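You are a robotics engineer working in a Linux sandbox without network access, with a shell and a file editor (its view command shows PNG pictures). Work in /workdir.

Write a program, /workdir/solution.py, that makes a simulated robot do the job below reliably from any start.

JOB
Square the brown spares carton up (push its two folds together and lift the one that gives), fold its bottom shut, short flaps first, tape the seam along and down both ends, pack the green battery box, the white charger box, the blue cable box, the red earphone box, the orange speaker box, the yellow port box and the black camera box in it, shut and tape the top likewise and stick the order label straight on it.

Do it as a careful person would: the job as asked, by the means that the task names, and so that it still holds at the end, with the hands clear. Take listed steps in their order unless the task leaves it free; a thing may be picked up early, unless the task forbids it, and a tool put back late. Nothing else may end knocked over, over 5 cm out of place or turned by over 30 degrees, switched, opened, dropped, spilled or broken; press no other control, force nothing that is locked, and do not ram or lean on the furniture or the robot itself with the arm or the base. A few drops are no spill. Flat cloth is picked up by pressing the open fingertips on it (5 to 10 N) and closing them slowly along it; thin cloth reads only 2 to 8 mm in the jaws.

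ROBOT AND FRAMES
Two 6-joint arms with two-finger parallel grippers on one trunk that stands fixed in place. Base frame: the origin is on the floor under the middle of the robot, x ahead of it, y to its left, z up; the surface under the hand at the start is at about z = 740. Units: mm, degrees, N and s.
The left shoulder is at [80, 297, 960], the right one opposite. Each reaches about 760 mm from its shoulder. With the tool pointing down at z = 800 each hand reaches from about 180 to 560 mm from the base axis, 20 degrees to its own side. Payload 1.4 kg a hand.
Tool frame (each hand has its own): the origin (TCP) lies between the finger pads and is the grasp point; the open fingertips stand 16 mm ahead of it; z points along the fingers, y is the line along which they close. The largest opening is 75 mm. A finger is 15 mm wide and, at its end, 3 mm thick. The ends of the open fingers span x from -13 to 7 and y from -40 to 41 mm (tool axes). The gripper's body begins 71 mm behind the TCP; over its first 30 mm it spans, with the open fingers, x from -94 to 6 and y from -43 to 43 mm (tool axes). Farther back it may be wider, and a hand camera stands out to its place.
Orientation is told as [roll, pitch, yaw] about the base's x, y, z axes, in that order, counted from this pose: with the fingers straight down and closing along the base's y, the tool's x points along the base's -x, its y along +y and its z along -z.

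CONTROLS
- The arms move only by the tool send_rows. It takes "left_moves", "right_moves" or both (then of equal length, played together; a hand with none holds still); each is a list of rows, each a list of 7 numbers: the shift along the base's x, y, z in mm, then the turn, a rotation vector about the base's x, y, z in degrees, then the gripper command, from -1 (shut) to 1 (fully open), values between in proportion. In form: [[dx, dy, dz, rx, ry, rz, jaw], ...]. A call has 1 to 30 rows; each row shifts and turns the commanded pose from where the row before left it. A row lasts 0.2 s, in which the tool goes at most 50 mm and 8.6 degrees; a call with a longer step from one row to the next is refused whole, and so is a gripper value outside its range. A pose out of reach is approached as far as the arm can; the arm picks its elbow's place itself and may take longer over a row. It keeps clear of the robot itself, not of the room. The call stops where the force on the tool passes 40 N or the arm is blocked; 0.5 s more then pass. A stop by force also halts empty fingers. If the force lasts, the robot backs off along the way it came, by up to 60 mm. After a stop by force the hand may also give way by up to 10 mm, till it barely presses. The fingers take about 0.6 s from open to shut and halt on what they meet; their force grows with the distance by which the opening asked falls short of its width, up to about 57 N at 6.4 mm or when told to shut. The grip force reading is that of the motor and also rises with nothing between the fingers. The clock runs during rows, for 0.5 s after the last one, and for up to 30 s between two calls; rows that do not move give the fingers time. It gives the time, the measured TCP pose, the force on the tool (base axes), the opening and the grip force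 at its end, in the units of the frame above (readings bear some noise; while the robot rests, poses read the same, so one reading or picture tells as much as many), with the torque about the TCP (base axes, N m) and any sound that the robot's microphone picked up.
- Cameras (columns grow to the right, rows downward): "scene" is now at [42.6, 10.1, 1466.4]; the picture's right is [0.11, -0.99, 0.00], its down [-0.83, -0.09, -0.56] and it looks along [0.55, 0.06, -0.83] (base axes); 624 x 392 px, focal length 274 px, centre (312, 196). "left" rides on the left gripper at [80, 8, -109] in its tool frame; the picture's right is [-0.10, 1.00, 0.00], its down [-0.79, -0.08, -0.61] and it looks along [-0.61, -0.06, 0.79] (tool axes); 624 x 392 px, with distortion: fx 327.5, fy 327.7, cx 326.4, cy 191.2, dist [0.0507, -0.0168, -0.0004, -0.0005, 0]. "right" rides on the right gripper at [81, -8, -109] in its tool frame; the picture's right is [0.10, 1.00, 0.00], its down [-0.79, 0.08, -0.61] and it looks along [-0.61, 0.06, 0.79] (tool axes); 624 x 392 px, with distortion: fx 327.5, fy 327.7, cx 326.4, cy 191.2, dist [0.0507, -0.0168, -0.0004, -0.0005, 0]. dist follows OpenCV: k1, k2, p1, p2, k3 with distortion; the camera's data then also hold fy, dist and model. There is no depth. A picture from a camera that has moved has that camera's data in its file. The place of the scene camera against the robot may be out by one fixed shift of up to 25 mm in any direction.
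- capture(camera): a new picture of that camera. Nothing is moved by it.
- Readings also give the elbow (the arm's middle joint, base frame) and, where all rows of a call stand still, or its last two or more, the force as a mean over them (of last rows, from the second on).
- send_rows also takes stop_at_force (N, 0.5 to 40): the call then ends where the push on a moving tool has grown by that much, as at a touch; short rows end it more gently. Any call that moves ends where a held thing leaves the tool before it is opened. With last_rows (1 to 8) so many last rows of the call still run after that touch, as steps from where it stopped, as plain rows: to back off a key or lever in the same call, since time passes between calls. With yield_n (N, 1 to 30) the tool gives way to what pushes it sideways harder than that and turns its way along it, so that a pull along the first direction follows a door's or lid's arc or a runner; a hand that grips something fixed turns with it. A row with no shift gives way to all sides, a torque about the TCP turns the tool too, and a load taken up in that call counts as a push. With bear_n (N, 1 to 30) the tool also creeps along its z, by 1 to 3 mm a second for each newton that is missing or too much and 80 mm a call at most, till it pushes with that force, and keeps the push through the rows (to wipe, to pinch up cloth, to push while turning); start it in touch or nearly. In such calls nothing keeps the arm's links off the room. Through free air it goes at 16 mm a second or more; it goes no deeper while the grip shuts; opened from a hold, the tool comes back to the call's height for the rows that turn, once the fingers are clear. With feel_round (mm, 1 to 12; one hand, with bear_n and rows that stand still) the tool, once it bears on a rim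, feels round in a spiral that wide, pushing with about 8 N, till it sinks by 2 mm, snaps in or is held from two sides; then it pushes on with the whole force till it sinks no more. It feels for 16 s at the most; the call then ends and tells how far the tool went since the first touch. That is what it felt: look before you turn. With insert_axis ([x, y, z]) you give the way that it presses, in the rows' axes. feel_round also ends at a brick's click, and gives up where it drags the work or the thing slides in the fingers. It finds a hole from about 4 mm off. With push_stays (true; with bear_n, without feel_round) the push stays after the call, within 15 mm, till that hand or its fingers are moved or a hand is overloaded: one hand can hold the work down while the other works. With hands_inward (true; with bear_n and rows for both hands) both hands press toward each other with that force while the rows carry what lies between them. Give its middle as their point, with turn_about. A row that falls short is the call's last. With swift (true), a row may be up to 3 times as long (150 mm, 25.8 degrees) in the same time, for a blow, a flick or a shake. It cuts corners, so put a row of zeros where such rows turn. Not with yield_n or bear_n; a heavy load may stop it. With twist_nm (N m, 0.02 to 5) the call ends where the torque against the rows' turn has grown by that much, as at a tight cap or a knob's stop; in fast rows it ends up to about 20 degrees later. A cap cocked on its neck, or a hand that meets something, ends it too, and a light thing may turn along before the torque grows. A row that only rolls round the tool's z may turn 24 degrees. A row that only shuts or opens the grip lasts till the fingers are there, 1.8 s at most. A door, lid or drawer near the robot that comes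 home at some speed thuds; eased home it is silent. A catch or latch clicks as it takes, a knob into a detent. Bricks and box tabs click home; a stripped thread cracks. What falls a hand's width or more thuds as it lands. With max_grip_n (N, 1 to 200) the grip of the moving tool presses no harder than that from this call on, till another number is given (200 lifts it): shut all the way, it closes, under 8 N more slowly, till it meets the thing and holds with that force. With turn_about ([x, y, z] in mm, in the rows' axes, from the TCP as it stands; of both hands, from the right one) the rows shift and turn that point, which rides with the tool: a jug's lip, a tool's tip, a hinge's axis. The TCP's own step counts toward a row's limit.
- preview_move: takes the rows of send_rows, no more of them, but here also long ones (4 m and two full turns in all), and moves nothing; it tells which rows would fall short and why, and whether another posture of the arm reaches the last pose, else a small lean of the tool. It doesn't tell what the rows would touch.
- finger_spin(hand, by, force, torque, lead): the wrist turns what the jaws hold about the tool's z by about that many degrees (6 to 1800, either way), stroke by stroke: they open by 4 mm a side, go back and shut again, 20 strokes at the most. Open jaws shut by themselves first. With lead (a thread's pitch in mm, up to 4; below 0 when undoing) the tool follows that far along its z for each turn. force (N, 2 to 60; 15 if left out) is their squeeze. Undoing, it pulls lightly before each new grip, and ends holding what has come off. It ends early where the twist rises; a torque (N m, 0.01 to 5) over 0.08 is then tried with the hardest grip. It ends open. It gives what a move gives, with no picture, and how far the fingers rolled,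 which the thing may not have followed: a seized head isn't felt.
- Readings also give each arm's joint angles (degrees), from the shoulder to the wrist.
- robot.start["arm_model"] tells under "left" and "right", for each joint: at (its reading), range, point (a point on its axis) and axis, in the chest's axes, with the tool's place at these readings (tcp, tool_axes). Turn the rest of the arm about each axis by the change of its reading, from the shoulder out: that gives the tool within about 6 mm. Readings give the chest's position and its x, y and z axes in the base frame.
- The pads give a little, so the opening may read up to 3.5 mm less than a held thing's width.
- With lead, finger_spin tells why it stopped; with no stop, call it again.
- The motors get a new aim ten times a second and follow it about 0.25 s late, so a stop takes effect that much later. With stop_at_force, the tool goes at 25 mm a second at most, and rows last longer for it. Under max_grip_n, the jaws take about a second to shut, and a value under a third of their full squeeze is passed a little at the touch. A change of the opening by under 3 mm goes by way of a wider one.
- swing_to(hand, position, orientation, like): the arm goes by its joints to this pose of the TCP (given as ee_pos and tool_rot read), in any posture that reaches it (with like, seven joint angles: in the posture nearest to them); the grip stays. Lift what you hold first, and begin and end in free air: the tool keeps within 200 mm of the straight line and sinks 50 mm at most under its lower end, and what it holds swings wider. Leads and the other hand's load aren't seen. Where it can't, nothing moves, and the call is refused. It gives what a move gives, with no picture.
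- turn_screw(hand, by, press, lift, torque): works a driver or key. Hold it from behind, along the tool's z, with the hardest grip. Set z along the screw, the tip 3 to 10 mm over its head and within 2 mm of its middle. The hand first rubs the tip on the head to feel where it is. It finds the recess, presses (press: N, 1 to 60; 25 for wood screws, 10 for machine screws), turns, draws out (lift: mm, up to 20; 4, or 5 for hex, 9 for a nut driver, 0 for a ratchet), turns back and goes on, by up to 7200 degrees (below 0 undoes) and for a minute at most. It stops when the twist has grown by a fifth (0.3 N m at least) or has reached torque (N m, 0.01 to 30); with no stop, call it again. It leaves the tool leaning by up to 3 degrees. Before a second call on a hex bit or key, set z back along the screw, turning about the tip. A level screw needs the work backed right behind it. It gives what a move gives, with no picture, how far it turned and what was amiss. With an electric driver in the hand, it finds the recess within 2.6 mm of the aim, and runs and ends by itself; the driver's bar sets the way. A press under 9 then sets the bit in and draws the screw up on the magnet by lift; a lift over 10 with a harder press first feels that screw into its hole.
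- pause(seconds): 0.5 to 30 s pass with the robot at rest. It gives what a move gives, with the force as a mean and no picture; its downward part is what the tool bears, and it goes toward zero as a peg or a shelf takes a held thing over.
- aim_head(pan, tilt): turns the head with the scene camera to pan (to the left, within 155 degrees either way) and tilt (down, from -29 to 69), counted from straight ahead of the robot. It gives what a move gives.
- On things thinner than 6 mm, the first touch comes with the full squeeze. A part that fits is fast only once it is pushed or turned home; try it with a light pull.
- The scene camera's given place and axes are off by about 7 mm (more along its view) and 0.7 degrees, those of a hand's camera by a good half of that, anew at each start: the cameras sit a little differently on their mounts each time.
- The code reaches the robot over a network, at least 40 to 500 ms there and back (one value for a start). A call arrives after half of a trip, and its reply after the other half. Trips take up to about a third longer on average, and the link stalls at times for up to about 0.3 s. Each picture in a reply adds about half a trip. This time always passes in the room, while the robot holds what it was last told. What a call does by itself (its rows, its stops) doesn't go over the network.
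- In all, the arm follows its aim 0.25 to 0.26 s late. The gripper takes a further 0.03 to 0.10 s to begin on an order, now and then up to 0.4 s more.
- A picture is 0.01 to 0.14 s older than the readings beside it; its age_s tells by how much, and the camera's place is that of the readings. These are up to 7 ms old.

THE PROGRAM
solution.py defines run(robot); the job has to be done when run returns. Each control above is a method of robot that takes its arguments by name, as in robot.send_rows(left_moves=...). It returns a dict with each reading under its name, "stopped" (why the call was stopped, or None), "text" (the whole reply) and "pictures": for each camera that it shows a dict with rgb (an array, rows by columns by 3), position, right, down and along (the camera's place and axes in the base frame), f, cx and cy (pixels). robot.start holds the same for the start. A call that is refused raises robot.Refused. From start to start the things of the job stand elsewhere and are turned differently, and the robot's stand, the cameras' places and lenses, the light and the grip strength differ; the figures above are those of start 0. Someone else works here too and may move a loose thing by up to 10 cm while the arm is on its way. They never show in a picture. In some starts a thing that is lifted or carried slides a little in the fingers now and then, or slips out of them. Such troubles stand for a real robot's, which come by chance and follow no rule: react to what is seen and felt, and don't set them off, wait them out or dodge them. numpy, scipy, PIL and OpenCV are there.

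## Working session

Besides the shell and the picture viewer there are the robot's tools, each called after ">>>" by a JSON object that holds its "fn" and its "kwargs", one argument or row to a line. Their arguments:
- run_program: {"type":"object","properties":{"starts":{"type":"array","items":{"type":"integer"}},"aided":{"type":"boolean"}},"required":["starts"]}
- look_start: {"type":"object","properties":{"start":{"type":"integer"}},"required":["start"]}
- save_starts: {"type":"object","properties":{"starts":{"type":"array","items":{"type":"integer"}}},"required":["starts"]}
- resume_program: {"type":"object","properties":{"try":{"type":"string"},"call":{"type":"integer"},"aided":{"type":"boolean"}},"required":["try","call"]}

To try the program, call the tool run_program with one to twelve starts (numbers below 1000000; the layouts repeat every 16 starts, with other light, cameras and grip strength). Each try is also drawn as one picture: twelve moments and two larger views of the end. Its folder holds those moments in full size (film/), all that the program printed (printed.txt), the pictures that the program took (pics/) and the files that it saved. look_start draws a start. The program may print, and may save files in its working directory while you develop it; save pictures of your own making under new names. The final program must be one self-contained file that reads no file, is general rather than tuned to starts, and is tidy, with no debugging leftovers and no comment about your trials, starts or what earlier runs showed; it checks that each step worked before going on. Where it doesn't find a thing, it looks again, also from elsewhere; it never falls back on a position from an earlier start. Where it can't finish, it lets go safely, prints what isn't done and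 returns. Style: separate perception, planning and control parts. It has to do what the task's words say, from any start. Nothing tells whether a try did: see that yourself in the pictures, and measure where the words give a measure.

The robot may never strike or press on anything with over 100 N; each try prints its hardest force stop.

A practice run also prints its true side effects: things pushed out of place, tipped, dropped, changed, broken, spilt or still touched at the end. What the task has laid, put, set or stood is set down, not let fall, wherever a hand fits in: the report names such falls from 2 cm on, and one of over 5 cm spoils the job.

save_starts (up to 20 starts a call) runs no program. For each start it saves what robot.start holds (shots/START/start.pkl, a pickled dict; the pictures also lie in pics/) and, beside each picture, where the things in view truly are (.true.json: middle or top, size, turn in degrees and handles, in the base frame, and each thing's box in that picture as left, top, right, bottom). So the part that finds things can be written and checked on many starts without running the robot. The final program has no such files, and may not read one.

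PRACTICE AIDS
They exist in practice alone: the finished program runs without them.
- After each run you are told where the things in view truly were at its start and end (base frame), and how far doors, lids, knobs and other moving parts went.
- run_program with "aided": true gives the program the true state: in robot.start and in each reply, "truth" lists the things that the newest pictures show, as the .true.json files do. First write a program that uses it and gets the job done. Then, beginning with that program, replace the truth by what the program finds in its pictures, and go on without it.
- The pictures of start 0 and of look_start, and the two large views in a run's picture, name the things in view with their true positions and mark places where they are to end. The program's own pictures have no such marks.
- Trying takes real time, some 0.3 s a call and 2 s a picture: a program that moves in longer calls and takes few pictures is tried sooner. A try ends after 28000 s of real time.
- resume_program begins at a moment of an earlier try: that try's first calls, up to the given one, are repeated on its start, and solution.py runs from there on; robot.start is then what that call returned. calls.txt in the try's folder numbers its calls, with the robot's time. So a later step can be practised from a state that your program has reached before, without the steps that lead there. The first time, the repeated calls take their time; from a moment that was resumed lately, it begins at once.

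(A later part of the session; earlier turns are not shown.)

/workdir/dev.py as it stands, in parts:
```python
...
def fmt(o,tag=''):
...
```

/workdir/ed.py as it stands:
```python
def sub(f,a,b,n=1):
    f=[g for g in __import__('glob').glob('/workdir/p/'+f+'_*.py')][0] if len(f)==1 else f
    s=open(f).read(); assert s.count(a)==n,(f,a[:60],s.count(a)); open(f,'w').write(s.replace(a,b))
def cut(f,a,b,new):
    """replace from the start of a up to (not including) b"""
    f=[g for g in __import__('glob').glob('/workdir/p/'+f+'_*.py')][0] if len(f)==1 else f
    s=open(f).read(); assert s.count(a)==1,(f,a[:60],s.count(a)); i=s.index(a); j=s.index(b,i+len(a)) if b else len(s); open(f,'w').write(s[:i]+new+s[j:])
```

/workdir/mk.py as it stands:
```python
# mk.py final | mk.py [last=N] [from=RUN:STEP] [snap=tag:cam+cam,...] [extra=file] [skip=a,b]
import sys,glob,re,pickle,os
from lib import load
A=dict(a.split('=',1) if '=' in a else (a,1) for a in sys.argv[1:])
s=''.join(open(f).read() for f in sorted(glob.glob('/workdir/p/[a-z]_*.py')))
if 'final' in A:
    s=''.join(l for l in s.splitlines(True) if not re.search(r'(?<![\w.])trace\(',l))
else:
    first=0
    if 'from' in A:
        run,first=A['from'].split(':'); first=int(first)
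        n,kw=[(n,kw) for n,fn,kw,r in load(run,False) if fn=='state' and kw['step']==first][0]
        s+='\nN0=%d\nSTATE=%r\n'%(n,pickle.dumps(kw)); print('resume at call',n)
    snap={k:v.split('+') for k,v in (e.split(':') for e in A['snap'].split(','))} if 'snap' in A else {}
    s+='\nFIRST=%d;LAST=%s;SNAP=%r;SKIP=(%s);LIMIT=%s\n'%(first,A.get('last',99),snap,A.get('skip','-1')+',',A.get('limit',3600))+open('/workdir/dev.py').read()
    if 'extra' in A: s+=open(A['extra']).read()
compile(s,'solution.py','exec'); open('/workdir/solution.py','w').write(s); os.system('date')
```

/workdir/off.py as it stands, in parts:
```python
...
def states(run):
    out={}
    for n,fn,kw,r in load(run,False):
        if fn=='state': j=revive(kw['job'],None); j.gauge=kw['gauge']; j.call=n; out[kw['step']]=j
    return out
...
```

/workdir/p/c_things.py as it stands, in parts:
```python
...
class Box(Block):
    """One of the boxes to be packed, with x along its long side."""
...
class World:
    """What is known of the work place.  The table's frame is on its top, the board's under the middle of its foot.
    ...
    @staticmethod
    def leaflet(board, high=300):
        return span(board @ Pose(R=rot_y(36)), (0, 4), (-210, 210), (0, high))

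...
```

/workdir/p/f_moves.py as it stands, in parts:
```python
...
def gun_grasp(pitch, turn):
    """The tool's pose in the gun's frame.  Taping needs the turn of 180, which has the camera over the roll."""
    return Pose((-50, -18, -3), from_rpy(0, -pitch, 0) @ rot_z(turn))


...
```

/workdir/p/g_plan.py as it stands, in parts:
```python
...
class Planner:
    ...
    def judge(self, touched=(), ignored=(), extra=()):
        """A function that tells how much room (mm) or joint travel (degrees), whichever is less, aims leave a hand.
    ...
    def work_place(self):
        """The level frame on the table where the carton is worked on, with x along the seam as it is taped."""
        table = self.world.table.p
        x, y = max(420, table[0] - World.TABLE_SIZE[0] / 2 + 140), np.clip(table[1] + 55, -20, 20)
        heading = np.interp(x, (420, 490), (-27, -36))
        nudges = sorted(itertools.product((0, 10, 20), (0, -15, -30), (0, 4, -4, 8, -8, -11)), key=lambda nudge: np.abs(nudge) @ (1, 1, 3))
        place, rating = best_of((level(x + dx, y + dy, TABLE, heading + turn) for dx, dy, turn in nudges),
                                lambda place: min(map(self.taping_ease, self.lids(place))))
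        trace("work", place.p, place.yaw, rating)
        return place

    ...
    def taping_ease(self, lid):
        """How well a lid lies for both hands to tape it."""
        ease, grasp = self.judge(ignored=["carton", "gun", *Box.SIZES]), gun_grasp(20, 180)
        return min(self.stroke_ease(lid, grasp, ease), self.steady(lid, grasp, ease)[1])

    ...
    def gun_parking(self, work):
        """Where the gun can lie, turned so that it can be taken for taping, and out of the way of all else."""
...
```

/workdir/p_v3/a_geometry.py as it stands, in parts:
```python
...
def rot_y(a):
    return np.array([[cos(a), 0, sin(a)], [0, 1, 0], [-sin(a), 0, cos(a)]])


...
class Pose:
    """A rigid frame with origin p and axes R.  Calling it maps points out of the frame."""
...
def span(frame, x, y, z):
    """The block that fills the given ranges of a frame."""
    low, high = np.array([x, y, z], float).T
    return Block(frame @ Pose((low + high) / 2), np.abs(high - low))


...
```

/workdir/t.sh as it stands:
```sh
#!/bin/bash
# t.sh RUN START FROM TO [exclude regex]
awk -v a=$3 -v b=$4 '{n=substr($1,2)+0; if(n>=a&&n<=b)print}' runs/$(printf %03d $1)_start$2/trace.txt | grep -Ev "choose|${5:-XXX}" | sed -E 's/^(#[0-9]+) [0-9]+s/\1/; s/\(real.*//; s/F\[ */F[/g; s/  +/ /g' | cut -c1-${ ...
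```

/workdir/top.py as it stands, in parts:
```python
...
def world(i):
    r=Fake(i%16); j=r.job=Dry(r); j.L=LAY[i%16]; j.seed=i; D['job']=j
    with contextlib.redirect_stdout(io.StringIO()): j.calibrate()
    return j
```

```bash
cd /workdir && grep -n "leaflet(" p/*.py | cut -c1-170 && cat > e1.py <<'EOF'
from ed import *
sub('c','''    def leaflet(board, high=300):
        return span(board @ Pose(R=rot_y(36)), (0, 4), (-210, 210), (0, high))''','''    def leaflet(board, high=300, deep=4):
        return span(board @ Pose(R=rot_y(36)), (0, deep), (-210, 210), (0, high))''')
sub('g','''        ease, grasp = self.judge(ignored=["carton", "gun", *Box.SIZES]), gun_grasp(20, 180)
''','''        ease = self.judge(ignored=["carton", "gun", *Box.SIZES], extra=[World.leaflet(self.world.board, deep=100)])
        grasp = gun_grasp(20, 180)
''')
sub('g','itertools.product((0, 10, 20), (0, -15, -30), (0, 4, -4, 8, -8, -11)), key=lambda nudge: np.abs(nudge) @ (1, 1, 3))',
 'itertools.product((0, 10, -10, 20), (0, -15, 15, -30), range(-16, 9, 4)), key=lambda nudge: np.abs(nudge) @ (1, 1, 3))')
EOF
PYTHONPATH=. python3 e1.py; cat > w37.py <<'EOF'
import sys,glob
from off import *
import plib
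def one(run):
    j=states(run)[2]; out=[]
    plib.trace=lambda *a: out.append(' '.join(fmt(x) for x in a))
    t=time.process_time(); w=j.planner.work_place()
    try: j.planner.gun_parking(w)
    except Failed as e: out.append(str(e))
    return run,fmt(j.work),out,'%.1f'%(time.process_time()-t)
from multiprocessing import Pool
for o in Pool(2).imap(one,[p.split('/')[1].replace('start','') for p in sorted(glob.glob('runs/073_*'))]): print(*o)
EOF
OMP_NUM_THREADS=1 timeout 250 python3 w37.py;  OMP_NUM_THREADS=1 timeout 320 python3 fake.py 16:64 'WARN|failed|CRASH|Stopped| work ' | cut -c1-160 | grep -v -E 'work.* (9|1[0-9])$'
```

```text
p/c_things.py:178:    def leaflet(board, high=300):
p/c_things.py:187:                       span(self.table, (-150, 900), (720, 1500), (0, 220)), self.leaflet(self.board)]
p/e_find.py:92:        return [World.leaflet(board, 110).corners]
p/e_find.py:135:    known = [World.leaflet(world.board), Label.feeder(world.feeder), Gun.blocks(world.gun)[2], *world.boxes.values()]
p/g_plan.py:310:        zones = Solids(self.work_zones(work) + [Label.feeder(self.world.feeder), World.leaflet(self.world.board)])
p/i_job.py:147:        near, leaflet = self.world.table @ level(100, -300, Label.FEEDER_HIGH, -40), World.leaflet(self.world.board).corners
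073_75 [420,-11,740]/-31 ['work [410,19,740] -35 11', 'parking [360,-303,769]/68 13'] 0.8
073_84 [408,-20,740]/-31 ['work [410,-20,740] -39 11', 'parking [390,-373,769]/92 13'] 1.0
073_85 [420,-20,740]/-26 ['work [440,-20,740] -31 9', 'parking [330,-351,769]/68 13'] 0.7
073_86 [420,20,740]/-26 ['work [430,20,740] -27 11', 'parking [370,-311,769]/68 13'] 0.4
073_87 [490,-20,740]/-31 ['work [490,-20,740] -32 13', 'parking [450,-393,769]/80 13'] 0.4
073_88 [420,20,740]/-26 ['work [420,20,740] -27 11', 'parking [330,-289,769]/56 13'] 0.4
073_89 [439,-20,740]/-29 ['work [439,-20,740] -29 11', 'parking [460,-354,769]/80 17'] 0.4
073_90 [420,20,740]/-26 ['work [430,20,740] -27 11', 'parking [360,-304,769]/68 13'] 0.4
073_91 [408,20,740]/-26 ['work [410,20,740] -35 11', 'parking [360,-304,769]/68 13'] 0.8
073_92 [420,-20,740]/-26 ['work [420,-20,740] -27 11', 'parking [400,-335,769]/68 17'] 0.4
073_94 [420,-20,740]/-26 ['work [420,-20,740] -27 11', 'parking [370,-354,769]/68 13'] 0.4
073_95 [420,-20,740]/-26 ['work [430,-20,740] -27 11', 'parking [450,-352,769]/80 17'] 0.4
```

```bash
cd /workdir && for s in 90 75 95; do grep -B7 -A1 "missed its grasp" runs/073_start$s/trace.txt | cut -c1-200; echo; done; ./t.sh 73 87 258 268 | cut -c1-200
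```

```text
#34 69s boxes (0.74 bla648,217(e-1,-2,0/0))
#34 69s work [420,20,740] -27 11
#34 69s parking [360,-304,769]/68 13
#34 69s == 2 clear the place of work (real 52 cpu 3)
#34 69s shifting yel334,-258(e1,1,0/1)
#36 75s box (0.92 yel332,-257(e-2,2,0/0))
#37 78s over R(miss[-2,-1,-2] F[0.  0.2 1.9] w64.1)
#40 85s failed the right hand has missed its grasp
#50 98s carton 3 0.92 0.74 [432,8,747] h-89 Z[1,0,0] a2 f[0,0,0,0] TRUE e[-2,0,0] r[0,0,0] a2 

#271 594s check 0.73 0.73 [373,-20,792] h-89 Z[0,0,1] a87 f[2,2,3,2] TRUE e[-5,1,0] r[0,0,0] a87 lb90
#274 603s lowered L(miss[-1,-1,4] F[ 0.4 -0.7 -1.5] w38.9)
#275 604s put (0 0 0) L(miss[-1,-3,5] F[ 0.4 -0.4 -1.6] w38.9)
#278 611s stowed [73,-31,-86] blu348,-93(?)
#278 611s == 12 pack the yellow box (real 487 cpu 11)
#281 619s box (0.93 yel445,-444(e-5,0,0/0))
#282 622s over R(miss[0,-1,3] F[-0.   0.4  0.6] w63.8)
#285 629s failed the right hand has missed its grasp
#296 647s carton 3 0.73 0.70 [377,-20,792] h-89 Z[0,0,1] a88 f[2,2,4,2] TRUE e[-1,0,0] r[0,0,0] a87 

#233 576s check 0.82 0.82 [380,-18,792] h-90 Z[0,0,1] a87 f[2,1,4,3] TRUE e[0,3,0] r[0,0,0] a87 lb90
#236 587s lowered L(miss[2,0,4] F[ 0.  -0.7 -1.9] w53.5)
#237 588s put (0 0 0) L(miss[-1,3,0] F[ 0.4 -0.9 -1.4] w53.5)
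#240 595s stowed [73,30,-88] gre409,-90(?)
#240 595s == 11 pack the blue box (real 456 cpu 10)
#242 600s box (0.92 blu598,231(e1,1,0/-1))
#243 603s over L(miss[1,-1,3] F[ 0.7  0.1 -1. ] w62.6)
#246 611s failed the left hand has missed its grasp
#256 626s carton 3 0.74 0.72 [380,-19,792] h-90 Z[0,0,1] a87 f[2,1,5,3] TRUE e[-1,1,0] r[0,0,0] a87 

#260 stowed [73,30,-88] gre475,-90(?)
#260 == 11 pack the blue box 
#260 shifting blu721,-103(?)
#260 slide (right blu617,-211(?))
#262 box (0.88 blu724,-100(e3,2,0/0))
#264 pressed R(miss[1,-1,1] F[2.8 1. -6.9] w6.5)
#265 !! the right forearm leant on something, up to 4 N
#265 slid R(miss[0,7,2] F[-0. -1.3 -6.7] w6.0)
#268 box (0.87 blu615,-203(e2,1,0/0))
#268 shifting blu615,-203(e2,1,0/0)
```

```bash
cd /workdir && for s in 90 75 95; do grep -A9 "missed its grasp" runs/073_start$s/trace.txt | grep -E "box" | cut -c1-140; done; python3 mk.py limit=2400
```

```text
#52 98s boxes (0.86 yel378,-238(e-1,1,0/-3))
#54 103s box (0.81 yel377,-236(e-2,2,0/0))
#301 657s boxes (0.72 yel545,-465(e-2,0,0/2))
#303 662s box (0.86 yel543,-467(e-4,-2,0/1))
#261 637s boxes (0.84 blu605,315(e-1,-4,0/0))
#263 642s box (0.94 blu608,320(e2,1,0/0))
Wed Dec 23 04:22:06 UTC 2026
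```

>>> {"fn": "run_program", "kwargs": {
  "starts": [84,85,91,96,97,98,99,100,101,102,104,107],
  "aided": true
}}

```text
start 84: the program ran to its end; ended at 1104 s after 496 calls; force stops 0; side effects: none; picture: runs/074_start84/film.png
truly, at the start (base frame, mm): brown spares carton middle [420.0, -19.0, 742.0], turned -111.0 degrees; green battery box middle [414.0, 179.0, 749.0], turned -13.0 degrees; brown spares carton inside top [378.0, -3.0, 828.0], turned -111.0 degrees; white charger box middle [275.0, 161.0, 757.0], turned 94.0 degrees; blue cable box middle [539.0, 227.0, 752.0], turned 122.0 degrees; red earphone box middle [274.0, 308.0, 754.0], turned -176.0 degrees; orange speaker box middle [556.0, 314.0, 753.0], turned 78.0 degrees; yellow port box middle [325.0, -331.0, 750.0], turned -60.0 degrees; black camera box middle [428.0, 282.0, 751.0], turned 16.0 degrees; brown spares carton back bottom flap middle [272.0, -145.0, 752.0], turned to 0.0 degrees (shut 90.0, open 0.0); brown spares carton back wall middle [360.0, -178.0, 752.0], turned to 178.0 degrees (shut 90.0, open 0.0); brown spares carton front bottom flap middle [332.0, 14.0, 742.0], turned to 0.0 degrees (shut 90.0, open 0.0); brown spares carton back top flap middle [448.0, -211.0, 752.0], turned to 0.0 degrees (shut 90.0, open 0.0); brown spares carton left bottom flap middle [348.0, 46.0, 749.0], turned to 0.0 degrees (shut 90.0, open 0.0); open hand-over box middle [510.0, 500.0, 782.0], turned 0.0 degrees; brown spares carton left wall middle [432.0, 14.0, 749.0], turned to 2.0 degrees (shut 90.0, open 0.0)
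truly, at the end (base frame, mm): brown spares carton middle [452.0, 84.0, 792.0], turned -36.0 degrees; order label middle [395.0, -38.0, 845.0], turned -125.0 degrees; brown spares carton left top flap middle [340.0, 60.0, 839.0], turned to 89.9 degrees (shut 90.0, open 0.0); brown spares carton left wall middle [304.0, 84.0, 792.0], turned to 88.6 degrees (shut 90.0, open 0.0); brown spares carton back top flap middle [379.0, -24.0, 843.0], turned to 90.2 degrees (shut 90.0, open 0.0); brown spares carton front top flap middle [427.0, 49.0, 843.0], turned to 90.2 degrees (shut 90.0, open 0.0); red tape gun middle [410.0, -407.0, 769.0], turned 5.0 degrees; brown spares carton back wall middle [353.0, -59.0, 792.0], turned to 91.4 degrees (shut 90.0, open 0.0); brown spares carton right top flap middle [466.0, -35.0, 839.0], turned to 89.9 degrees (shut 90.0, open 0.0); brown spares carton right wall middle [501.0, -59.0, 792.0], turned to 88.6 degrees (shut 90.0, open 0.0)
truly, parts that move: brown spares carton back bottom flap turns from 90 (shut) to 0 (open) degrees: 0 at the start, 0 to 90.3 on the way, 90 at the end; brown spares carton back wall turns from 90 (shut) to 0 (open) degrees: 178 at the start, 45 to 178 on the way, 91.4 at the end; brown spares carton front bottom flap turns from 90 (shut) to 0 (open) degrees: 0 at the start, -1 to 90.3 on the way, 90 at the end; brown spares carton back top flap turns from 90 (shut) to 0 (open) degrees: 0 at the start, -1.5 to 90.3 on the way, 90.2 at the end; brown spares carton left bottom flap turns from 90 (shut) to 0 (open) degrees: 0 at the start, 0 to 146.5 on the way, 89.7 at the end; brown spares carton left wall turns from 90 (shut) to 0 (open) degrees: 2 at the start, 2 to 135 on the way, 88.6 at the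 end; brown spares carton left top flap turns from 90 (shut) to 0 (open) degrees: 0 at the start, -1.4 to 145.9 on the way, 89.9 at the end; brown spares carton front top flap turns from 90 (shut) to 0 (open) degrees: 0 at the start, 0 to 90.3 on the way, 90.2 at the end
#179 416s !! right hand out of reach, approached as far as the arm can: row 12 (row 12: the arm would meet the other arm; short by 3.0 mm and 1.0 degrees)
Drawing back, as the right hand fell short of its way.
#180 417s !! right hand out of reach, approached as far as the arm can: row 1 (row 1: the arm would meet the other arm; short by 10.0 mm and 2.0 degrees)
#422 953s !! right hand out of reach, approached as far as the arm can: row 13 (row 13: the arm would meet the other arm; short by 5.0 mm and 0.0 degrees)
Drawing back, as the right hand fell short of its way.
#423 954s !! left hand out of reach, approached as far as the arm can: row 1 (row 1: the arm would meet the other arm; short by 44.0 mm and 7.0 degrees) | right hand out of reach, approached as far as the arm can: row 1 (row 1: the arm would meet the other arm; short by 16
The order is packed, taped and labelled.
#496 1103s end real 956 cpu 18

start 85: the program ran to its end; ended at 1020 s after 480 calls; force stops 0; side effects: none; picture: runs/074_start85/film.png
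truly, at the start (base frame, mm): brown spares carton middle [387.0, 41.0, 742.0], turned -94.0 degrees; green battery box middle [399.0, 232.0, 749.0], turned -110.0 degrees; brown spares carton inside top [343.0, 44.0, 828.0], turned -94.0 degrees; white charger box middle [295.0, 263.0, 757.0], turned -118.0 degrees; blue cable box middle [578.0, 71.0, 752.0], turned -40.0 degrees; red earphone box middle [258.0, 353.0, 754.0], turned -9.0 degrees; orange speaker box middle [505.0, 296.0, 753.0], turned 159.0 degrees; yellow port box middle [297.0, -343.0, 750.0], turned -65.0 degrees; black camera box middle [492.0, 211.0, 751.0], turned 162.0 degrees; brown spares carton back bottom flap middle [281.0, -122.0, 752.0], turned to 0.0 degrees (shut 90.0, open 0.0); brown spares carton back wall middle [374.0, -129.0, 752.0], turned to 178.0 degrees (shut 90.0, open 0.0); brown spares carton front bottom flap middle [294.0, 48.0, 742.0], turned to 0.0 degrees (shut 90.0, open 0.0); brown spares carton left bottom flap middle [300.0, 83.0, 749.0], turned to 0.0 degrees (shut 90.0, open 0.0); brown spares carton left wall middle [390.0, 76.0, 749.0], turned to 2.0 degrees (shut 90.0, open 0.0); brown spares carton back top flap middle [468.0, -136.0, 752.0], turned to 0.0 degrees (shut 90.0, open 0.0); brown spares carton left top flap middle [480.0, 69.0, 749.0], turned to 0.0 degrees (shut 90.0, open 0.0)
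truly, at the end (base frame, mm): brown spares carton middle [484.0, 47.0, 792.0], turned -34.0 degrees; order label middle [429.0, -80.0, 845.0], turned -126.0 degrees; red tape gun middle [401.0, -357.0, 769.0], turned 5.0 degrees; brown spares carton back top flap middle [415.0, -63.0, 843.0], turned to 90.2 degrees (shut 90.0, open 0.0); brown spares carton back wall middle [391.0, -99.0, 792.0], turned to 91.4 degrees (shut 90.0, open 0.0); brown spares carton left top flap middle [373.0, 18.0, 839.0], turned to 89.9 degrees (shut 90.0, open 0.0); brown spares carton left wall middle [336.0, 41.0, 792.0], turned to 88.6 degrees (shut 90.0, open 0.0); brown spares carton right top flap middle [503.0, -70.0, 839.0], turned to 90.0 degrees (shut 90.0, open 0.0); brown spares carton front top flap middle [460.0, 12.0, 843.0], turned to 90.2 degrees (shut 90.0, open 0.0)
truly, parts that move: brown spares carton back bottom flap turns from 90 (shut) to 0 (open) degrees: 0 at the start, -1.5 to 90.3 on the way, 90 at the end; brown spares carton back wall turns from 90 (shut) to 0 (open) degrees: 178 at the start, 45 to 178 on the way, 91.4 at the end; brown spares carton front bottom flap turns from 90 (shut) to 0 (open) degrees: 0 at the start, -1.5 to 90.3 on the way, 90 at the end; brown spares carton left bottom flap turns from 90 (shut) to 0 (open) degrees: 0 at the start, 0 to 145.8 on the way, 89.7 at the end; brown spares carton left wall turns from 90 (shut) to 0 (open) degrees: 2 at the start, 2 to 135 on the way, 88.6 at the end; brown spares carton back top flap turns from 90 (shut) to 0 (open) degrees: 0 at the start, -1 to 90.3 on the way, 90.2 at the end; brown spares carton left top flap turns from 90 (shut) to 0 (open) degrees: 0 at the start, -1.5 to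 141.3 on the way, 89.9 at the end; brown spares carton front top flap turns from 90 (shut) to 0 (open) degrees: 0 at the start, 0 to 90.3 on the way, 90.2 at the end
The order is packed, taped and labelled.
#480 1019s end real 900 cpu 18

start 91: the program ran to its end; ended at 836 s after 380 calls; force stops 0; side effects: none; picture: runs/074_start91/film.png
truly, at the start (base frame, mm): brown spares carton middle [443.0, 59.0, 742.0], turned -92.0 degrees; green battery box middle [350.0, 286.0, 749.0], turned 46.0 degrees; brown spares carton inside top [399.0, 61.0, 828.0], turned -92.0 degrees; white charger box middle [427.0, 401.0, 757.0], turned -130.0 degrees; blue cable box middle [513.0, 240.0, 752.0], turned 85.0 degrees; red earphone box middle [248.0, 265.0, 754.0], turned -9.0 degrees; orange speaker box middle [539.0, 401.0, 753.0], turned 68.0 degrees; yellow port box middle [291.0, -266.0, 750.0], turned -83.0 degrees; black camera box middle [322.0, 396.0, 751.0], turned -93.0 degrees; order label middle [659.0, -309.0, 815.0], turned -127.0 degrees; brown spares carton back bottom flap middle [343.0, -107.0, 752.0], turned to 0.0 degrees (shut 90.0, open 0.0); brown spares carton front bottom flap middle [349.0, 62.0, 742.0], turned to 0.0 degrees (shut 90.0, open 0.0); brown spares carton left bottom flap middle [355.0, 97.0, 749.0], turned to 0.0 degrees (shut 90.0, open 0.0); brown spares carton back wall middle [437.0, -111.0, 752.0], turned to 178.0 degrees (shut 90.0, open 0.0); brown spares carton left wall middle [444.0, 94.0, 749.0], turned to 2.0 degrees (shut 90.0, open 0.0); brown spares carton back top flap middle [531.0, -114.0, 752.0], turned to 0.0 degrees (shut 90.0, open 0.0)
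truly, at the end (base frame, mm): brown spares carton middle [365.0, -51.0, 876.0], turned -33.0 degrees; green battery box middle [349.0, 294.0, 749.0], turned 46.0 degrees; brown spares carton inside top [412.0, 23.0, 921.0], turned -33.0 degrees; white charger box middle [427.0, 401.0, 757.0], turned -130.0 degrees; blue cable box middle [476.0, 328.0, 752.0], turned 130.0 degrees; red earphone box middle [248.0, 265.0, 754.0], turned -9.0 degrees; orange speaker box middle [539.0, 401.0, 753.0], turned 68.0 degrees; yellow port box middle [446.0, -441.0, 750.0], turned -111.0 degrees; black camera box middle [322.0, 396.0, 751.0], turned -93.0 degrees; order label middle [659.0, -309.0, 815.0], turned -127.0 degrees; brown spares carton left bottom flap middle [346.0, 64.0, 923.0], turned to 90.0 degrees (shut 90.0, open 0.0); brown spares carton left wall middle [310.0, 87.0, 876.0], turned to 89.0 degrees (shut 90.0, open 0.0); brown spares carton back bottom flap middle [438.0, 58.0, 927.0], turned to 90.2 degrees (shut 90.0, open 0.0); red tape gun middle [224.0, 125.0, 827.0], turned 108.0 degrees; brown spares carton front bottom flap middle [388.0, -14.0, 927.0], turned to 90.3 degrees (shut 90.0, open 0.0); brown spares carton back wall middle [461.0, 94.0, 876.0], turned to 91.0 degrees (shut 90.0, open 0.0)
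truly, parts that move: brown spares carton back bottom flap turns from 90 (shut) to 0 (open) degrees: 0 at the start, -1.5 to 90.3 on the way, 90.2 at the end; brown spares carton front bottom flap turns from 90 (shut) to 0 (open) degrees: 0 at the start, -1.5 to 90.3 on the way, 90.3 at the end; brown spares carton left bottom flap turns from 90 (shut) to 0 (open) degrees: 0 at the start, -0.4 to 145.7 on the way, 90 at the end; brown spares carton back wall turns from 90 (shut) to 0 (open) degrees: 178 at the start, 45 to 178 on the way, 91 at the end; brown spares carton left wall turns from 90 (shut) to 0 (open) degrees: 2 at the start, 2 to 135 on the way, 89 at the end; brown spares carton back top flap turns from 90 (shut) to 0 (open) degrees: 0 at the start, 0 to 1.4 on the way, 1.4 at the end; brown spares carton left top flap turns from 90 (shut) to 0 (open) degrees: 0 at the start, -0.1 to 0 on the way, -0.1 at the end; brown spares carton front top flap turns from 90 (shut) to 0 (open) degrees: 0 at the start, -0.5 to 1.5 on the way, -0.5 at the end
Drawing back, as the fingers have slipped off the carton's folds.
#206 475s !! heard: rip | stopped in row 9 (right hand): the arm was blocked; the commanded pose is now the measured one
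Drawing back, as stopped in row 9 (right hand): the arm was blocked; the commanded pose is now the measured one.
#260 590s !! right hand out of reach, approached as far as the arm can: row 14 (row 14: the arm would meet the robot's body; short by 3.0 mm and 1.0 degrees)
Drawing back, as the right hand fell short of its way.
#263 595s !! right hand out of reach, approached as far as the arm can: row 2 (row 2: the arm would meet the robot's body; short by 15.0 mm and 0.0 degrees)
While drawing back, the right hand fell short of its way.
#264 596s !! right hand out of reach, approached as far as the arm can: row 1 (row 1: the arm would meet the robot's body; short by 26.0 mm and 3.0 degrees)
#265 597s !! right hand out of reach, approached as far as the arm can: row 1 (row 1: the arm would meet the robot's body; short by 29.0 mm and 4.0 degrees)
While drawing back, the right hand fell short of its way.
#266 598s !! right hand out of reach, approached as far as the arm can: row 1 (row 1: the arm would meet the robot's body; short by 25.0 mm and 3.0 degrees)
#268 601s !! right hand out of reach, approached as far as the arm can: row 1 (row 1: the arm would meet the robot's body; short by 30.0 mm and 5.0 degrees)
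While drawing back, the right hand fell short of its way.
Stopped at step 8, as the hands cannot be drawn back.
Drawing back, as a move of the right hand leads out of its reach.
While drawing back, the right hand has lost what it held.
Drawing back, as the gun has moved.
Drawing back, as the tape gun is not to be seen.
Drawing back, as the tape gun is not to be seen.
Stopped at step 22, as the tape gun is not to be seen.
Not done: shut and tape the bottom; stand the carton upright; draw the carton near; pack the green box; pack the blue box; pack the yellow box; pack the red box; pack the white box; pack the black box; pack the orange box; fold the short flaps of the top; turn the top's seam to the gun; shut and tape the top; stick the label on; put the tape gun back.
#380 835s end real 695 cpu 19

start 96: the program ran to its end; ended at 1059 s after 510 calls; force stops 0; side effects: none; picture: runs/074_start96/film.png
truly, at the start (base frame, mm): brown spares carton middle [473.0, 75.0, 742.0], turned -93.0 degrees; green battery box middle [448.0, 280.0, 749.0], turned 18.0 degrees; brown spares carton inside top [428.0, 78.0, 828.0], turned -93.0 degrees; white charger box middle [670.0, 267.0, 757.0], turned -80.0 degrees; blue cable box middle [664.0, 361.0, 752.0], turned 154.0 degrees; red earphone box middle [353.0, 334.0, 754.0], turned -74.0 degrees; orange speaker box middle [561.0, 253.0, 753.0], turned -110.0 degrees; yellow port box middle [396.0, -295.0, 750.0], turned -60.0 degrees; black camera box middle [667.0, 99.0, 751.0], turned -27.0 degrees; brown spares carton left bottom flap middle [385.0, 115.0, 749.0], turned to 0.0 degrees (shut 90.0, open 0.0); brown spares carton back bottom flap middle [370.0, -89.0, 752.0], turned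 to 0.0 degrees (shut 90.0, open 0.0); brown spares carton left wall middle [475.0, 111.0, 749.0], turned to 2.0 degrees (shut 90.0, open 0.0); brown spares carton front bottom flap middle [379.0, 80.0, 742.0], turned to 0.0 degrees (shut 90.0, open 0.0); brown spares carton back wall middle [464.0, -94.0, 752.0], turned to 178.0 degrees (shut 90.0, open 0.0); brown spares carton left top flap middle [564.0, 106.0, 749.0], turned to 0.0 degrees (shut 90.0, open 0.0); brown spares carton front top flap middle [566.0, 71.0, 742.0], turned to 0.0 degrees (shut 90.0, open 0.0)
truly, at the end (base frame, mm): brown spares carton middle [477.0, 57.0, 792.0], turned -32.0 degrees; order label middle [429.0, -60.0, 845.0], turned -121.0 degrees; brown spares carton back top flap middle [412.0, -56.0, 843.0], turned to 90.2 degrees (shut 90.0, open 0.0); brown spares carton left top flap middle [366.0, 24.0, 839.0], turned to 90.0 degrees (shut 90.0, open 0.0); brown spares carton back wall middle [389.0, -93.0, 792.0], turned to 91.3 degrees (shut 90.0, open 0.0); brown spares carton left wall middle [329.0, 46.0, 792.0], turned to 88.7 degrees (shut 90.0, open 0.0); brown spares carton front top flap middle [454.0, 20.0, 843.0], turned to 90.2 degrees (shut 90.0, open 0.0); brown spares carton right top flap middle [500.0, -60.0, 839.0], turned to 90.0 degrees (shut 90.0, open 0.0); red tape gun middle [500.0, -356.0, 769.0], turned 5.0 degrees
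truly, parts that move: brown spares carton left bottom flap turns from 90 (shut) to 0 (open) degrees: 0 at the start, 0 to 147.6 on the way, 89.7 at the end; brown spares carton back bottom flap turns from 90 (shut) to 0 (open) degrees: 0 at the start, -1.1 to 90.3 on the way, 90 at the end; brown spares carton left wall turns from 90 (shut) to 0 (open) degrees: 2 at the start, 2 to 135 on the way, 88.7 at the end; brown spares carton front bottom flap turns from 90 (shut) to 0 (open) degrees: 0 at the start, -1.5 to 90.3 on the way, 90 at the end; brown spares carton back wall turns from 90 (shut) to 0 (open) degrees: 178 at the start, 45 to 178 on the way, 91.3 at the end; brown spares carton left top flap turns from 90 (shut) to 0 (open) degrees: 0 at the start, -3 to 145.9 on the way, 90 at the end; brown spares carton front top flap turns from 90 (shut) to 0 (open) degrees: 0 at the start, 0 to 90.3 on the way, 90.2 at the end; brown spares carton back top flap turns from 90 (shut) to 0 (open) degrees: 0 at the start, -1.4 to 90.3 on the way, 90.2 at the end
The order is packed, taped and labelled.
#510 1059s end real 931 cpu 17

start 97: the program ran to its end; ended at 427 s after 209 calls; force stops 0; side effects: none; picture: runs/074_start97/film.png
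truly, at the start (base frame, mm): brown spares carton middle [481.0, -13.0, 742.0], turned -78.0 degrees; green battery box middle [421.0, 178.0, 749.0], turned -148.0 degrees; brown spares carton inside top [437.0, -22.0, 828.0], turned -78.0 degrees; white charger box middle [668.0, 93.0, 757.0], turned -106.0 degrees; blue cable box middle [521.0, 216.0, 752.0], turned -36.0 degrees; red earphone box middle [330.0, 151.0, 754.0], turned 172.0 degrees; orange speaker box middle [680.0, 304.0, 753.0], turned 73.0 degrees; yellow port box middle [378.0, -378.0, 750.0], turned -55.0 degrees; black camera box middle [624.0, 223.0, 751.0], turned -133.0 degrees; order label middle [728.0, -431.0, 815.0], turned -120.0 degrees; brown spares carton back bottom flap middle [425.0, -199.0, 752.0], turned to 0.0 degrees (shut 90.0, open 0.0); brown spares carton front bottom flap middle [389.0, -33.0, 742.0], turned to 0.0 degrees (shut 90.0, open 0.0); brown spares carton left bottom flap middle [385.0, 3.0, 749.0], turned to 0.0 degrees (shut 90.0, open 0.0); brown spares carton back wall middle [517.0, -179.0, 752.0], turned to 178.0 degrees (shut 90.0, open 0.0); brown spares carton left wall middle [473.0, 22.0, 749.0], turned to 2.0 degrees (shut 90.0, open 0.0); open hand-over box middle [610.0, 500.0, 782.0], turned 0.0 degrees
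truly, at the end (base frame, mm): brown spares carton middle [499.0, -135.0, 742.0], turned 5.0 degrees; green battery box middle [403.0, 340.0, 749.0], turned -83.0 degrees; brown spares carton inside top [503.0, -179.0, 828.0], turned 5.0 degrees; white charger box middle [668.0, 93.0, 757.0], turned -106.0 degrees; blue cable box middle [521.0, 216.0, 752.0], turned -36.0 degrees; red earphone box middle [327.0, 159.0, 754.0], turned 178.0 degrees; orange speaker box middle [680.0, 304.0, 753.0], turned 73.0 degrees; yellow port box middle [378.0, -378.0, 750.0], turned -55.0 degrees; black camera box middle [624.0, 223.0, 751.0], turned -133.0 degrees; order label middle [728.0, -431.0, 815.0], turned -120.0 degrees; brown spares carton back bottom flap middle [513.0, -227.0, 910.0], turned to 6.5 degrees (shut 90.0, open 0.0); brown spares carton left wall middle [381.0, -144.0, 829.0], turned to 87.7 degrees (shut 90.0, open 0.0); brown spares carton left bottom flap middle [428.0, -188.0, 827.0], turned to 89.2 degrees (shut 90.0, open 0.0); brown spares carton back wall middle [506.0, -134.0, 915.0], turned to 92.3 degrees (shut 90.0, open 0.0); brown spares carton left top flap middle [374.0, -54.0, 829.0], turned to -0.1 degrees (shut 90.0, open 0.0); brown spares carton back top flap middle [499.0, -41.0, 916.0], turned to -0.6 degrees (shut 90.0, open 0.0)
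truly, parts that move: brown spares carton back bottom flap turns from 90 (shut) to 0 (open) degrees: 0 at the start, 0 to 22.8 on the way, 6.5 at the end; brown spares carton front bottom flap turns from 90 (shut) to 0 (open) degrees: 0 at the start, -0.5 to 85.1 on the way, 39.8 at the end; brown spares carton left bottom flap turns from 90 (shut) to 0 (open) degrees: 0 at the start, 0 to 149.3 on the way, 89.2 at the end; brown spares carton back wall turns from 90 (shut) to 0 (open) degrees: 178 at the start, 45 to 178 on the way, 92.3 at the end; brown spares carton left wall turns from 90 (shut) to 0 (open) degrees: 2 at the start, 2 to 135 on the way, 87.7 at the end; brown spares carton left top flap turns from 90 (shut) to 0 (open) degrees: 0 at the start, -0.1 to 0 on the way, -0.1 at the end; brown spares carton front top flap turns from 90 (shut) to 0 (open) degrees: 0 at the start, 0 to 1.7 on the way, 1.6 at the end; brown spares carton back top flap turns from 90 (shut) to 0 (open) degrees: 0 at the start, -1.5 to 0.1 on the way, -0.6 at the end
Drawing back, as the gun has moved.
Drawing back, as the carton is not to be seen as it should be.
Drawing back, as the carton is not to be seen as it should be.
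Drawing back, as the carton is not to be seen as it should be.
Stopped at step 8, as the carton is not to be seen as it should be.
Not done: shut and tape the bottom; stand the carton upright; draw the carton near; pack the green box; pack the blue box; pack the yellow box; pack the red box; pack the white box; pack the black box; pack the orange box; fold the short flaps of the top; turn the top's seam to the gun; shut and tape the top; stick the label on.
#209 426s end real 361 cpu 15

start 98: the program ran to its end; ended at 1024 s after 511 calls; force stops 0; side effects: none; picture: runs/074_start98/film.png
truly, at the start (base frame, mm): brown spares carton middle [448.0, 99.0, 742.0], turned -99.0 degrees; green battery box middle [677.0, -11.0, 749.0], turned 13.0 degrees; brown spares carton inside top [404.0, 106.0, 828.0], turned -99.0 degrees; white charger box middle [407.0, 331.0, 757.0], turned -91.0 degrees; blue cable box middle [658.0, 340.0, 752.0], turned 179.0 degrees; red earphone box middle [370.0, 406.0, 754.0], turned 90.0 degrees; orange speaker box middle [528.0, 292.0, 753.0], turned 143.0 degrees; yellow port box middle [375.0, -242.0, 750.0], turned -109.0 degrees; black camera box middle [571.0, 376.0, 751.0], turned -139.0 degrees; brown spares carton back bottom flap middle [329.0, -55.0, 752.0], turned to 0.0 degrees (shut 90.0, open 0.0); brown spares carton left bottom flap middle [364.0, 148.0, 749.0], turned to 0.0 degrees (shut 90.0, open 0.0); brown spares carton left wall middle [453.0, 134.0, 749.0], turned to 2.0 degrees (shut 90.0, open 0.0); brown spares carton front bottom flap middle [355.0, 113.0, 742.0], turned to 0.0 degrees (shut 90.0, open 0.0); brown spares carton back wall middle [422.0, -69.0, 752.0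], turned to 178.0 degrees (shut 90.0, open 0.0); brown spares carton left top flap middle [542.0, 120.0, 749.0], turned to 0.0 degrees (shut 90.0, open 0.0); brown spares carton back top flap middle [515.0, -83.0, 752.0], turned to 0.0 degrees (shut 90.0, open 0.0)
truly, at the end (base frame, mm): brown spares carton middle [480.0, 96.0, 792.0], turned -32.0 degrees; order label middle [433.0, -23.0, 845.0], turned -121.0 degrees; brown spares carton left top flap middle [369.0, 64.0, 839.0], turned to 90.0 degrees (shut 90.0, open 0.0); brown spares carton left wall middle [332.0, 86.0, 792.0], turned to 88.6 degrees (shut 90.0, open 0.0); brown spares carton front top flap middle [457.0, 60.0, 843.0], turned to 90.2 degrees (shut 90.0, open 0.0); brown spares carton back top flap middle [414.0, -16.0, 843.0], turned to 90.2 degrees (shut 90.0, open 0.0); brown spares carton back wall middle [391.0, -53.0, 792.0], turned to 91.4 degrees (shut 90.0, open 0.0); red tape gun middle [496.0, -304.0, 769.0], turned 5.0 degrees; brown spares carton right top flap middle [502.0, -21.0, 839.0], turned to 90.0 degrees (shut 90.0, open 0.0)
truly, parts that move: brown spares carton back bottom flap turns from 90 (shut) to 0 (open) degrees: 0 at the start, 0 to 90.3 on the way, 90 at the end; brown spares carton left bottom flap turns from 90 (shut) to 0 (open) degrees: 0 at the start, 0 to 146.3 on the way, 89.7 at the end; brown spares carton left wall turns from 90 (shut) to 0 (open) degrees: 2 at the start, 2 to 135 on the way, 88.6 at the end; brown spares carton front bottom flap turns from 90 (shut) to 0 (open) degrees: 0 at the start, -0.6 to 90.3 on the way, 90 at the end; brown spares carton back wall turns from 90 (shut) to 0 (open) degrees: 178 at the start, 45 to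 178 on the way, 91.4 at the end; brown spares carton left top flap turns from 90 (shut) to 0 (open) degrees: 0 at the start, -0.6 to 145.9 on the way, 90 at the end; brown spares carton back top flap turns from 90 (shut) to 0 (open) degrees: 0 at the start, -1.1 to 90.3 on the way, 90.2 at the end; brown spares carton front top flap turns from 90 (shut) to 0 (open) degrees: 0 at the start, 0 to 90.3 on the way, 90.2 at the end
#233 484s !! stopped in row 1 (left hand): the held thing left the tool; the commanded pose is now the measured one
Drawing back, as stopped in row 1 (left hand): the held thing left the tool; the commanded pose is now the measured one.
The order is packed, taped and labelled.
#511 1024s end real 876 cpu 17

start 99: the program ran to its end; ended at 1329 s after 606 calls; force stops 1, the hardest at 40 N; side effects: none; picture: runs/074_start99/film.png
truly, at the start (base frame, mm): brown spares carton middle [438.0, -83.0, 742.0], turned -75.0 degrees; green battery box middle [665.0, 106.0, 749.0], turned -22.0 degrees; brown spares carton inside top [395.0, -95.0, 828.0], turned -75.0 degrees; white charger box middle [424.0, 133.0, 757.0], turned -151.0 degrees; blue cable box middle [422.0, 255.0, 752.0], turned 6.0 degrees; red earphone box middle [501.0, 237.0, 754.0], turned 18.0 degrees; orange speaker box middle [559.0, 123.0, 753.0], turned 28.0 degrees; yellow port box middle [307.0, -421.0, 750.0], turned -62.0 degrees; black camera box middle [314.0, 229.0, 751.0], turned 8.0 degrees; order label middle [682.0, -482.0, 815.0], turned -143.0 degrees; brown spares carton front bottom flap middle [347.0, -107.0, 742.0], turned to 0.0 degrees (shut 90.0, open 0.0); brown spares carton left bottom flap middle [342.0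, -72.0, 749.0], turned to 0.0 degrees (shut 90.0, open 0.0); brown spares carton back bottom flap middle [391.0, -272.0, 752.0], turned to 0.0 degrees (shut 90.0, open 0.0); brown spares carton left wall middle [429.0, -49.0, 749.0], turned to 2.0 degrees (shut 90.0, open 0.0); open hand-over box middle [560.0, 450.0, 782.0], turned 0.0 degrees; brown spares carton back wall middle [482.0, -247.0, 752.0], turned to 178.0 degrees (shut 90.0, open 0.0)
truly, at the end (base frame, mm): brown spares carton middle [452.0, 63.0, 792.0], turned -27.0 degrees; order label middle [413.0, -61.0, 845.0], turned -116.0 degrees; brown spares carton back top flap middle [395.0, -55.0, 843.0], turned to 90.2 degrees (shut 90.0, open 0.0); brown spares carton back wall middle [375.0, -93.0, 792.0], turned to 91.4 degrees (shut 90.0, open 0.0); brown spares carton left top flap middle [344.0, 22.0, 839.0], turned to 89.9 degrees (shut 90.0, open 0.0); brown spares carton left wall middle [306.0, 41.0, 792.0], turned to 88.6 degrees (shut 90.0, open 0.0); brown spares carton front top flap middle [432.0, 25.0, 843.0], turned to 90.2 degrees (shut 90.0, open 0.0); brown spares carton right top flap middle [483.0, -52.0, 839.0], turned to 89.9 degrees (shut 90.0, open 0.0); red tape gun middle [448.0, -460.0, 769.0], turned 5.0 degrees; brown spares carton back bottom flap middle [395.0, -55.0, 742.0], turned to 90.0 degrees (shut 90.0, open 0.0)
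truly, parts that move: brown spares carton front bottom flap turns from 90 (shut) to 0 (open) degrees: 0 at the start, -0.9 to 90.3 on the way, 90 at the end; brown spares carton left bottom flap turns from 90 (shut) to 0 (open) degrees: 0 at the start, 0 to 147.2 on the way, 89.7 at the end; brown spares carton back bottom flap turns from 90 (shut) to 0 (open) degrees: 0 at the start, 0 to 90.3 on the way, 90 at the end; brown spares carton left wall turns from 90 (shut) to 0 (open) degrees: 2 at the start, 2 to 135 on the way, 88.6 at the end; brown spares carton back wall turns from 90 (shut) to 0 (open) degrees: 178 at the start, 45 to 178 on the way, 91.4 at the end; brown spares carton left top flap turns from 90 (shut) to 0 (open) degrees: 0 at the start, 0 to 145.9 on the way, 89.9 at the end; brown spares carton front top flap turns from 90 (shut) to 0 (open) degrees: 0 at the start, 0 to 90.3 on the way, 90.2 at the end; brown spares carton back top flap turns from 90 (shut) to 0 (open) degrees: 0 at the start, -1 to 90.3 on the way, 90.2 at the end
#284 650s !! stopped in row 12 (left hand): the force on the tool passed its limit at 40 N (the readings are from after the stop); the commanded pose is now the measured one
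Drawing back, as stopped in row 12 (left hand): the force on the tool passed its limit at 40 N (the readings are from after the stop); the commanded pose is now the measured one.
Drawing back, as the left hand has missed its grasp.
#421 930s !! stopped in row 5 (left hand): the held thing left the tool; the commanded pose is now the measured one
Drawing back, as stopped in row 5 (left hand): the held thing left the tool; the commanded pose is now the measured one.
The order is packed, taped and labelled.
#606 1328s end real 1106 cpu 22

start 100: the program ran to its end; ended at 1122 s after 498 calls; force stops 0; side effects: none; picture: runs/074_start100/film.png
truly, at the start (base frame, mm): brown spares carton middle [420.0, -19.0, 742.0], turned -111.0 degrees; green battery box middle [414.0, 179.0, 749.0], turned -13.0 degrees; brown spares carton inside top [378.0, -3.0, 828.0], turned -111.0 degrees; white charger box middle [275.0, 161.0, 757.0], turned 94.0 degrees; blue cable box middle [539.0, 227.0, 752.0], turned 122.0 degrees; red earphone box middle [274.0, 308.0, 754.0], turned -176.0 degrees; orange speaker box middle [556.0, 314.0, 753.0], turned 78.0 degrees; yellow port box middle [325.0, -331.0, 750.0], turned -60.0 degrees; black camera box middle [428.0, 282.0, 751.0], turned 16.0 degrees; order label middle [635.0, -394.0, 815.0], turned -132.0 degrees; brown spares carton left bottom flap middle [348.0, 46.0, 749.0], turned to 0.0 degrees (shut 90.0, open 0.0); brown spares carton back bottom flap middle [272.0, -145.0, 752.0], turned to 0.0 degrees (shut 90.0, open 0.0); brown spares carton back wall middle [360.0, -178.0, 752.0], turned to 178.0 degrees (shut 90.0, open 0.0); brown spares carton front bottom flap middle [332.0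, 14.0, 742.0], turned to 0.0 degrees (shut 90.0, open 0.0); brown spares carton left wall middle [432.0, 14.0, 749.0], turned to 2.0 degrees (shut 90.0, open 0.0); brown spares carton back top flap middle [448.0, -211.0, 752.0], turned to 0.0 degrees (shut 90.0, open 0.0)
truly, at the end (base frame, mm): brown spares carton middle [452.0, 44.0, 792.0], turned -41.0 degrees; order label middle [400.0, -82.0, 845.0], turned -130.0 degrees; brown spares carton back top flap middle [369.0, -57.0, 843.0], turned to 90.2 degrees (shut 90.0, open 0.0); brown spares carton back wall middle [341.0, -89.0, 792.0], turned to 91.4 degrees (shut 90.0, open 0.0); brown spares carton left top flap middle [337.0, 30.0, 839.0], turned to 89.9 degrees (shut 90.0, open 0.0); brown spares carton right top flap middle [455.0, -75.0, 839.0], turned to 89.9 degrees (shut 90.0, open 0.0); red tape gun middle [408.0, -402.0, 769.0], turned 4.0 degrees; brown spares carton left wall middle [304.0, 57.0, 792.0], turned to 88.6 degrees (shut 90.0, open 0.0); brown spares carton front top flap middle [423.0, 12.0, 843.0], turned to 90.2 degrees (shut 90.0, open 0.0); brown spares carton right wall middle [488.0, -103.0, 792.0], turned to 88.6 degrees (shut 90.0, open 0.0); brown spares carton back bottom flap middle [369.0, -57.0, 742.0], turned to 90.0 degrees (shut 90.0, open 0.0)
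truly, parts that move: brown spares carton left bottom flap turns from 90 (shut) to 0 (open) degrees: 0 at the start, 0 to 144.6 on the way, 89.7 at the end; brown spares carton back bottom flap turns from 90 (shut) to 0 (open) degrees: 0 at the start, 0 to 90.3 on the way, 90 at the end; brown spares carton back wall turns from 90 (shut) to 0 (open) degrees: 178 at the start, 45 to 178 on the way, 91.4 at the end; brown spares carton front bottom flap turns from 90 (shut) to 0 (open) degrees: 0 at the start, -1 to 90.3 on the way, 90 at the end; brown spares carton left wall turns from 90 (shut) to 0 (open) degrees: 2 at the start, 2 to 135 on the way, 88.6 at the end; brown spares carton back top flap turns from 90 (shut) to 0 (open) degrees: 0 at the start, -2.1 to 90.3 on the way, 90.2 at the end; brown spares carton left top flap turns from 90 (shut) to 0 (open) degrees: 0 at the start, -1.1 to 145.9 on the way, 89.9 at the end; brown spares carton front top flap turns from 90 (shut) to 0 (open) degrees: 0 at the start, 0 to 90.3 on the way, 90.2 at the end
#181 428s !! right hand out of reach, approached as far as the arm can: row 11 (row 11: the arm would meet the other arm; short by 4.0 mm and 1.0 degrees)
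Drawing back, as the right hand fell short of its way.
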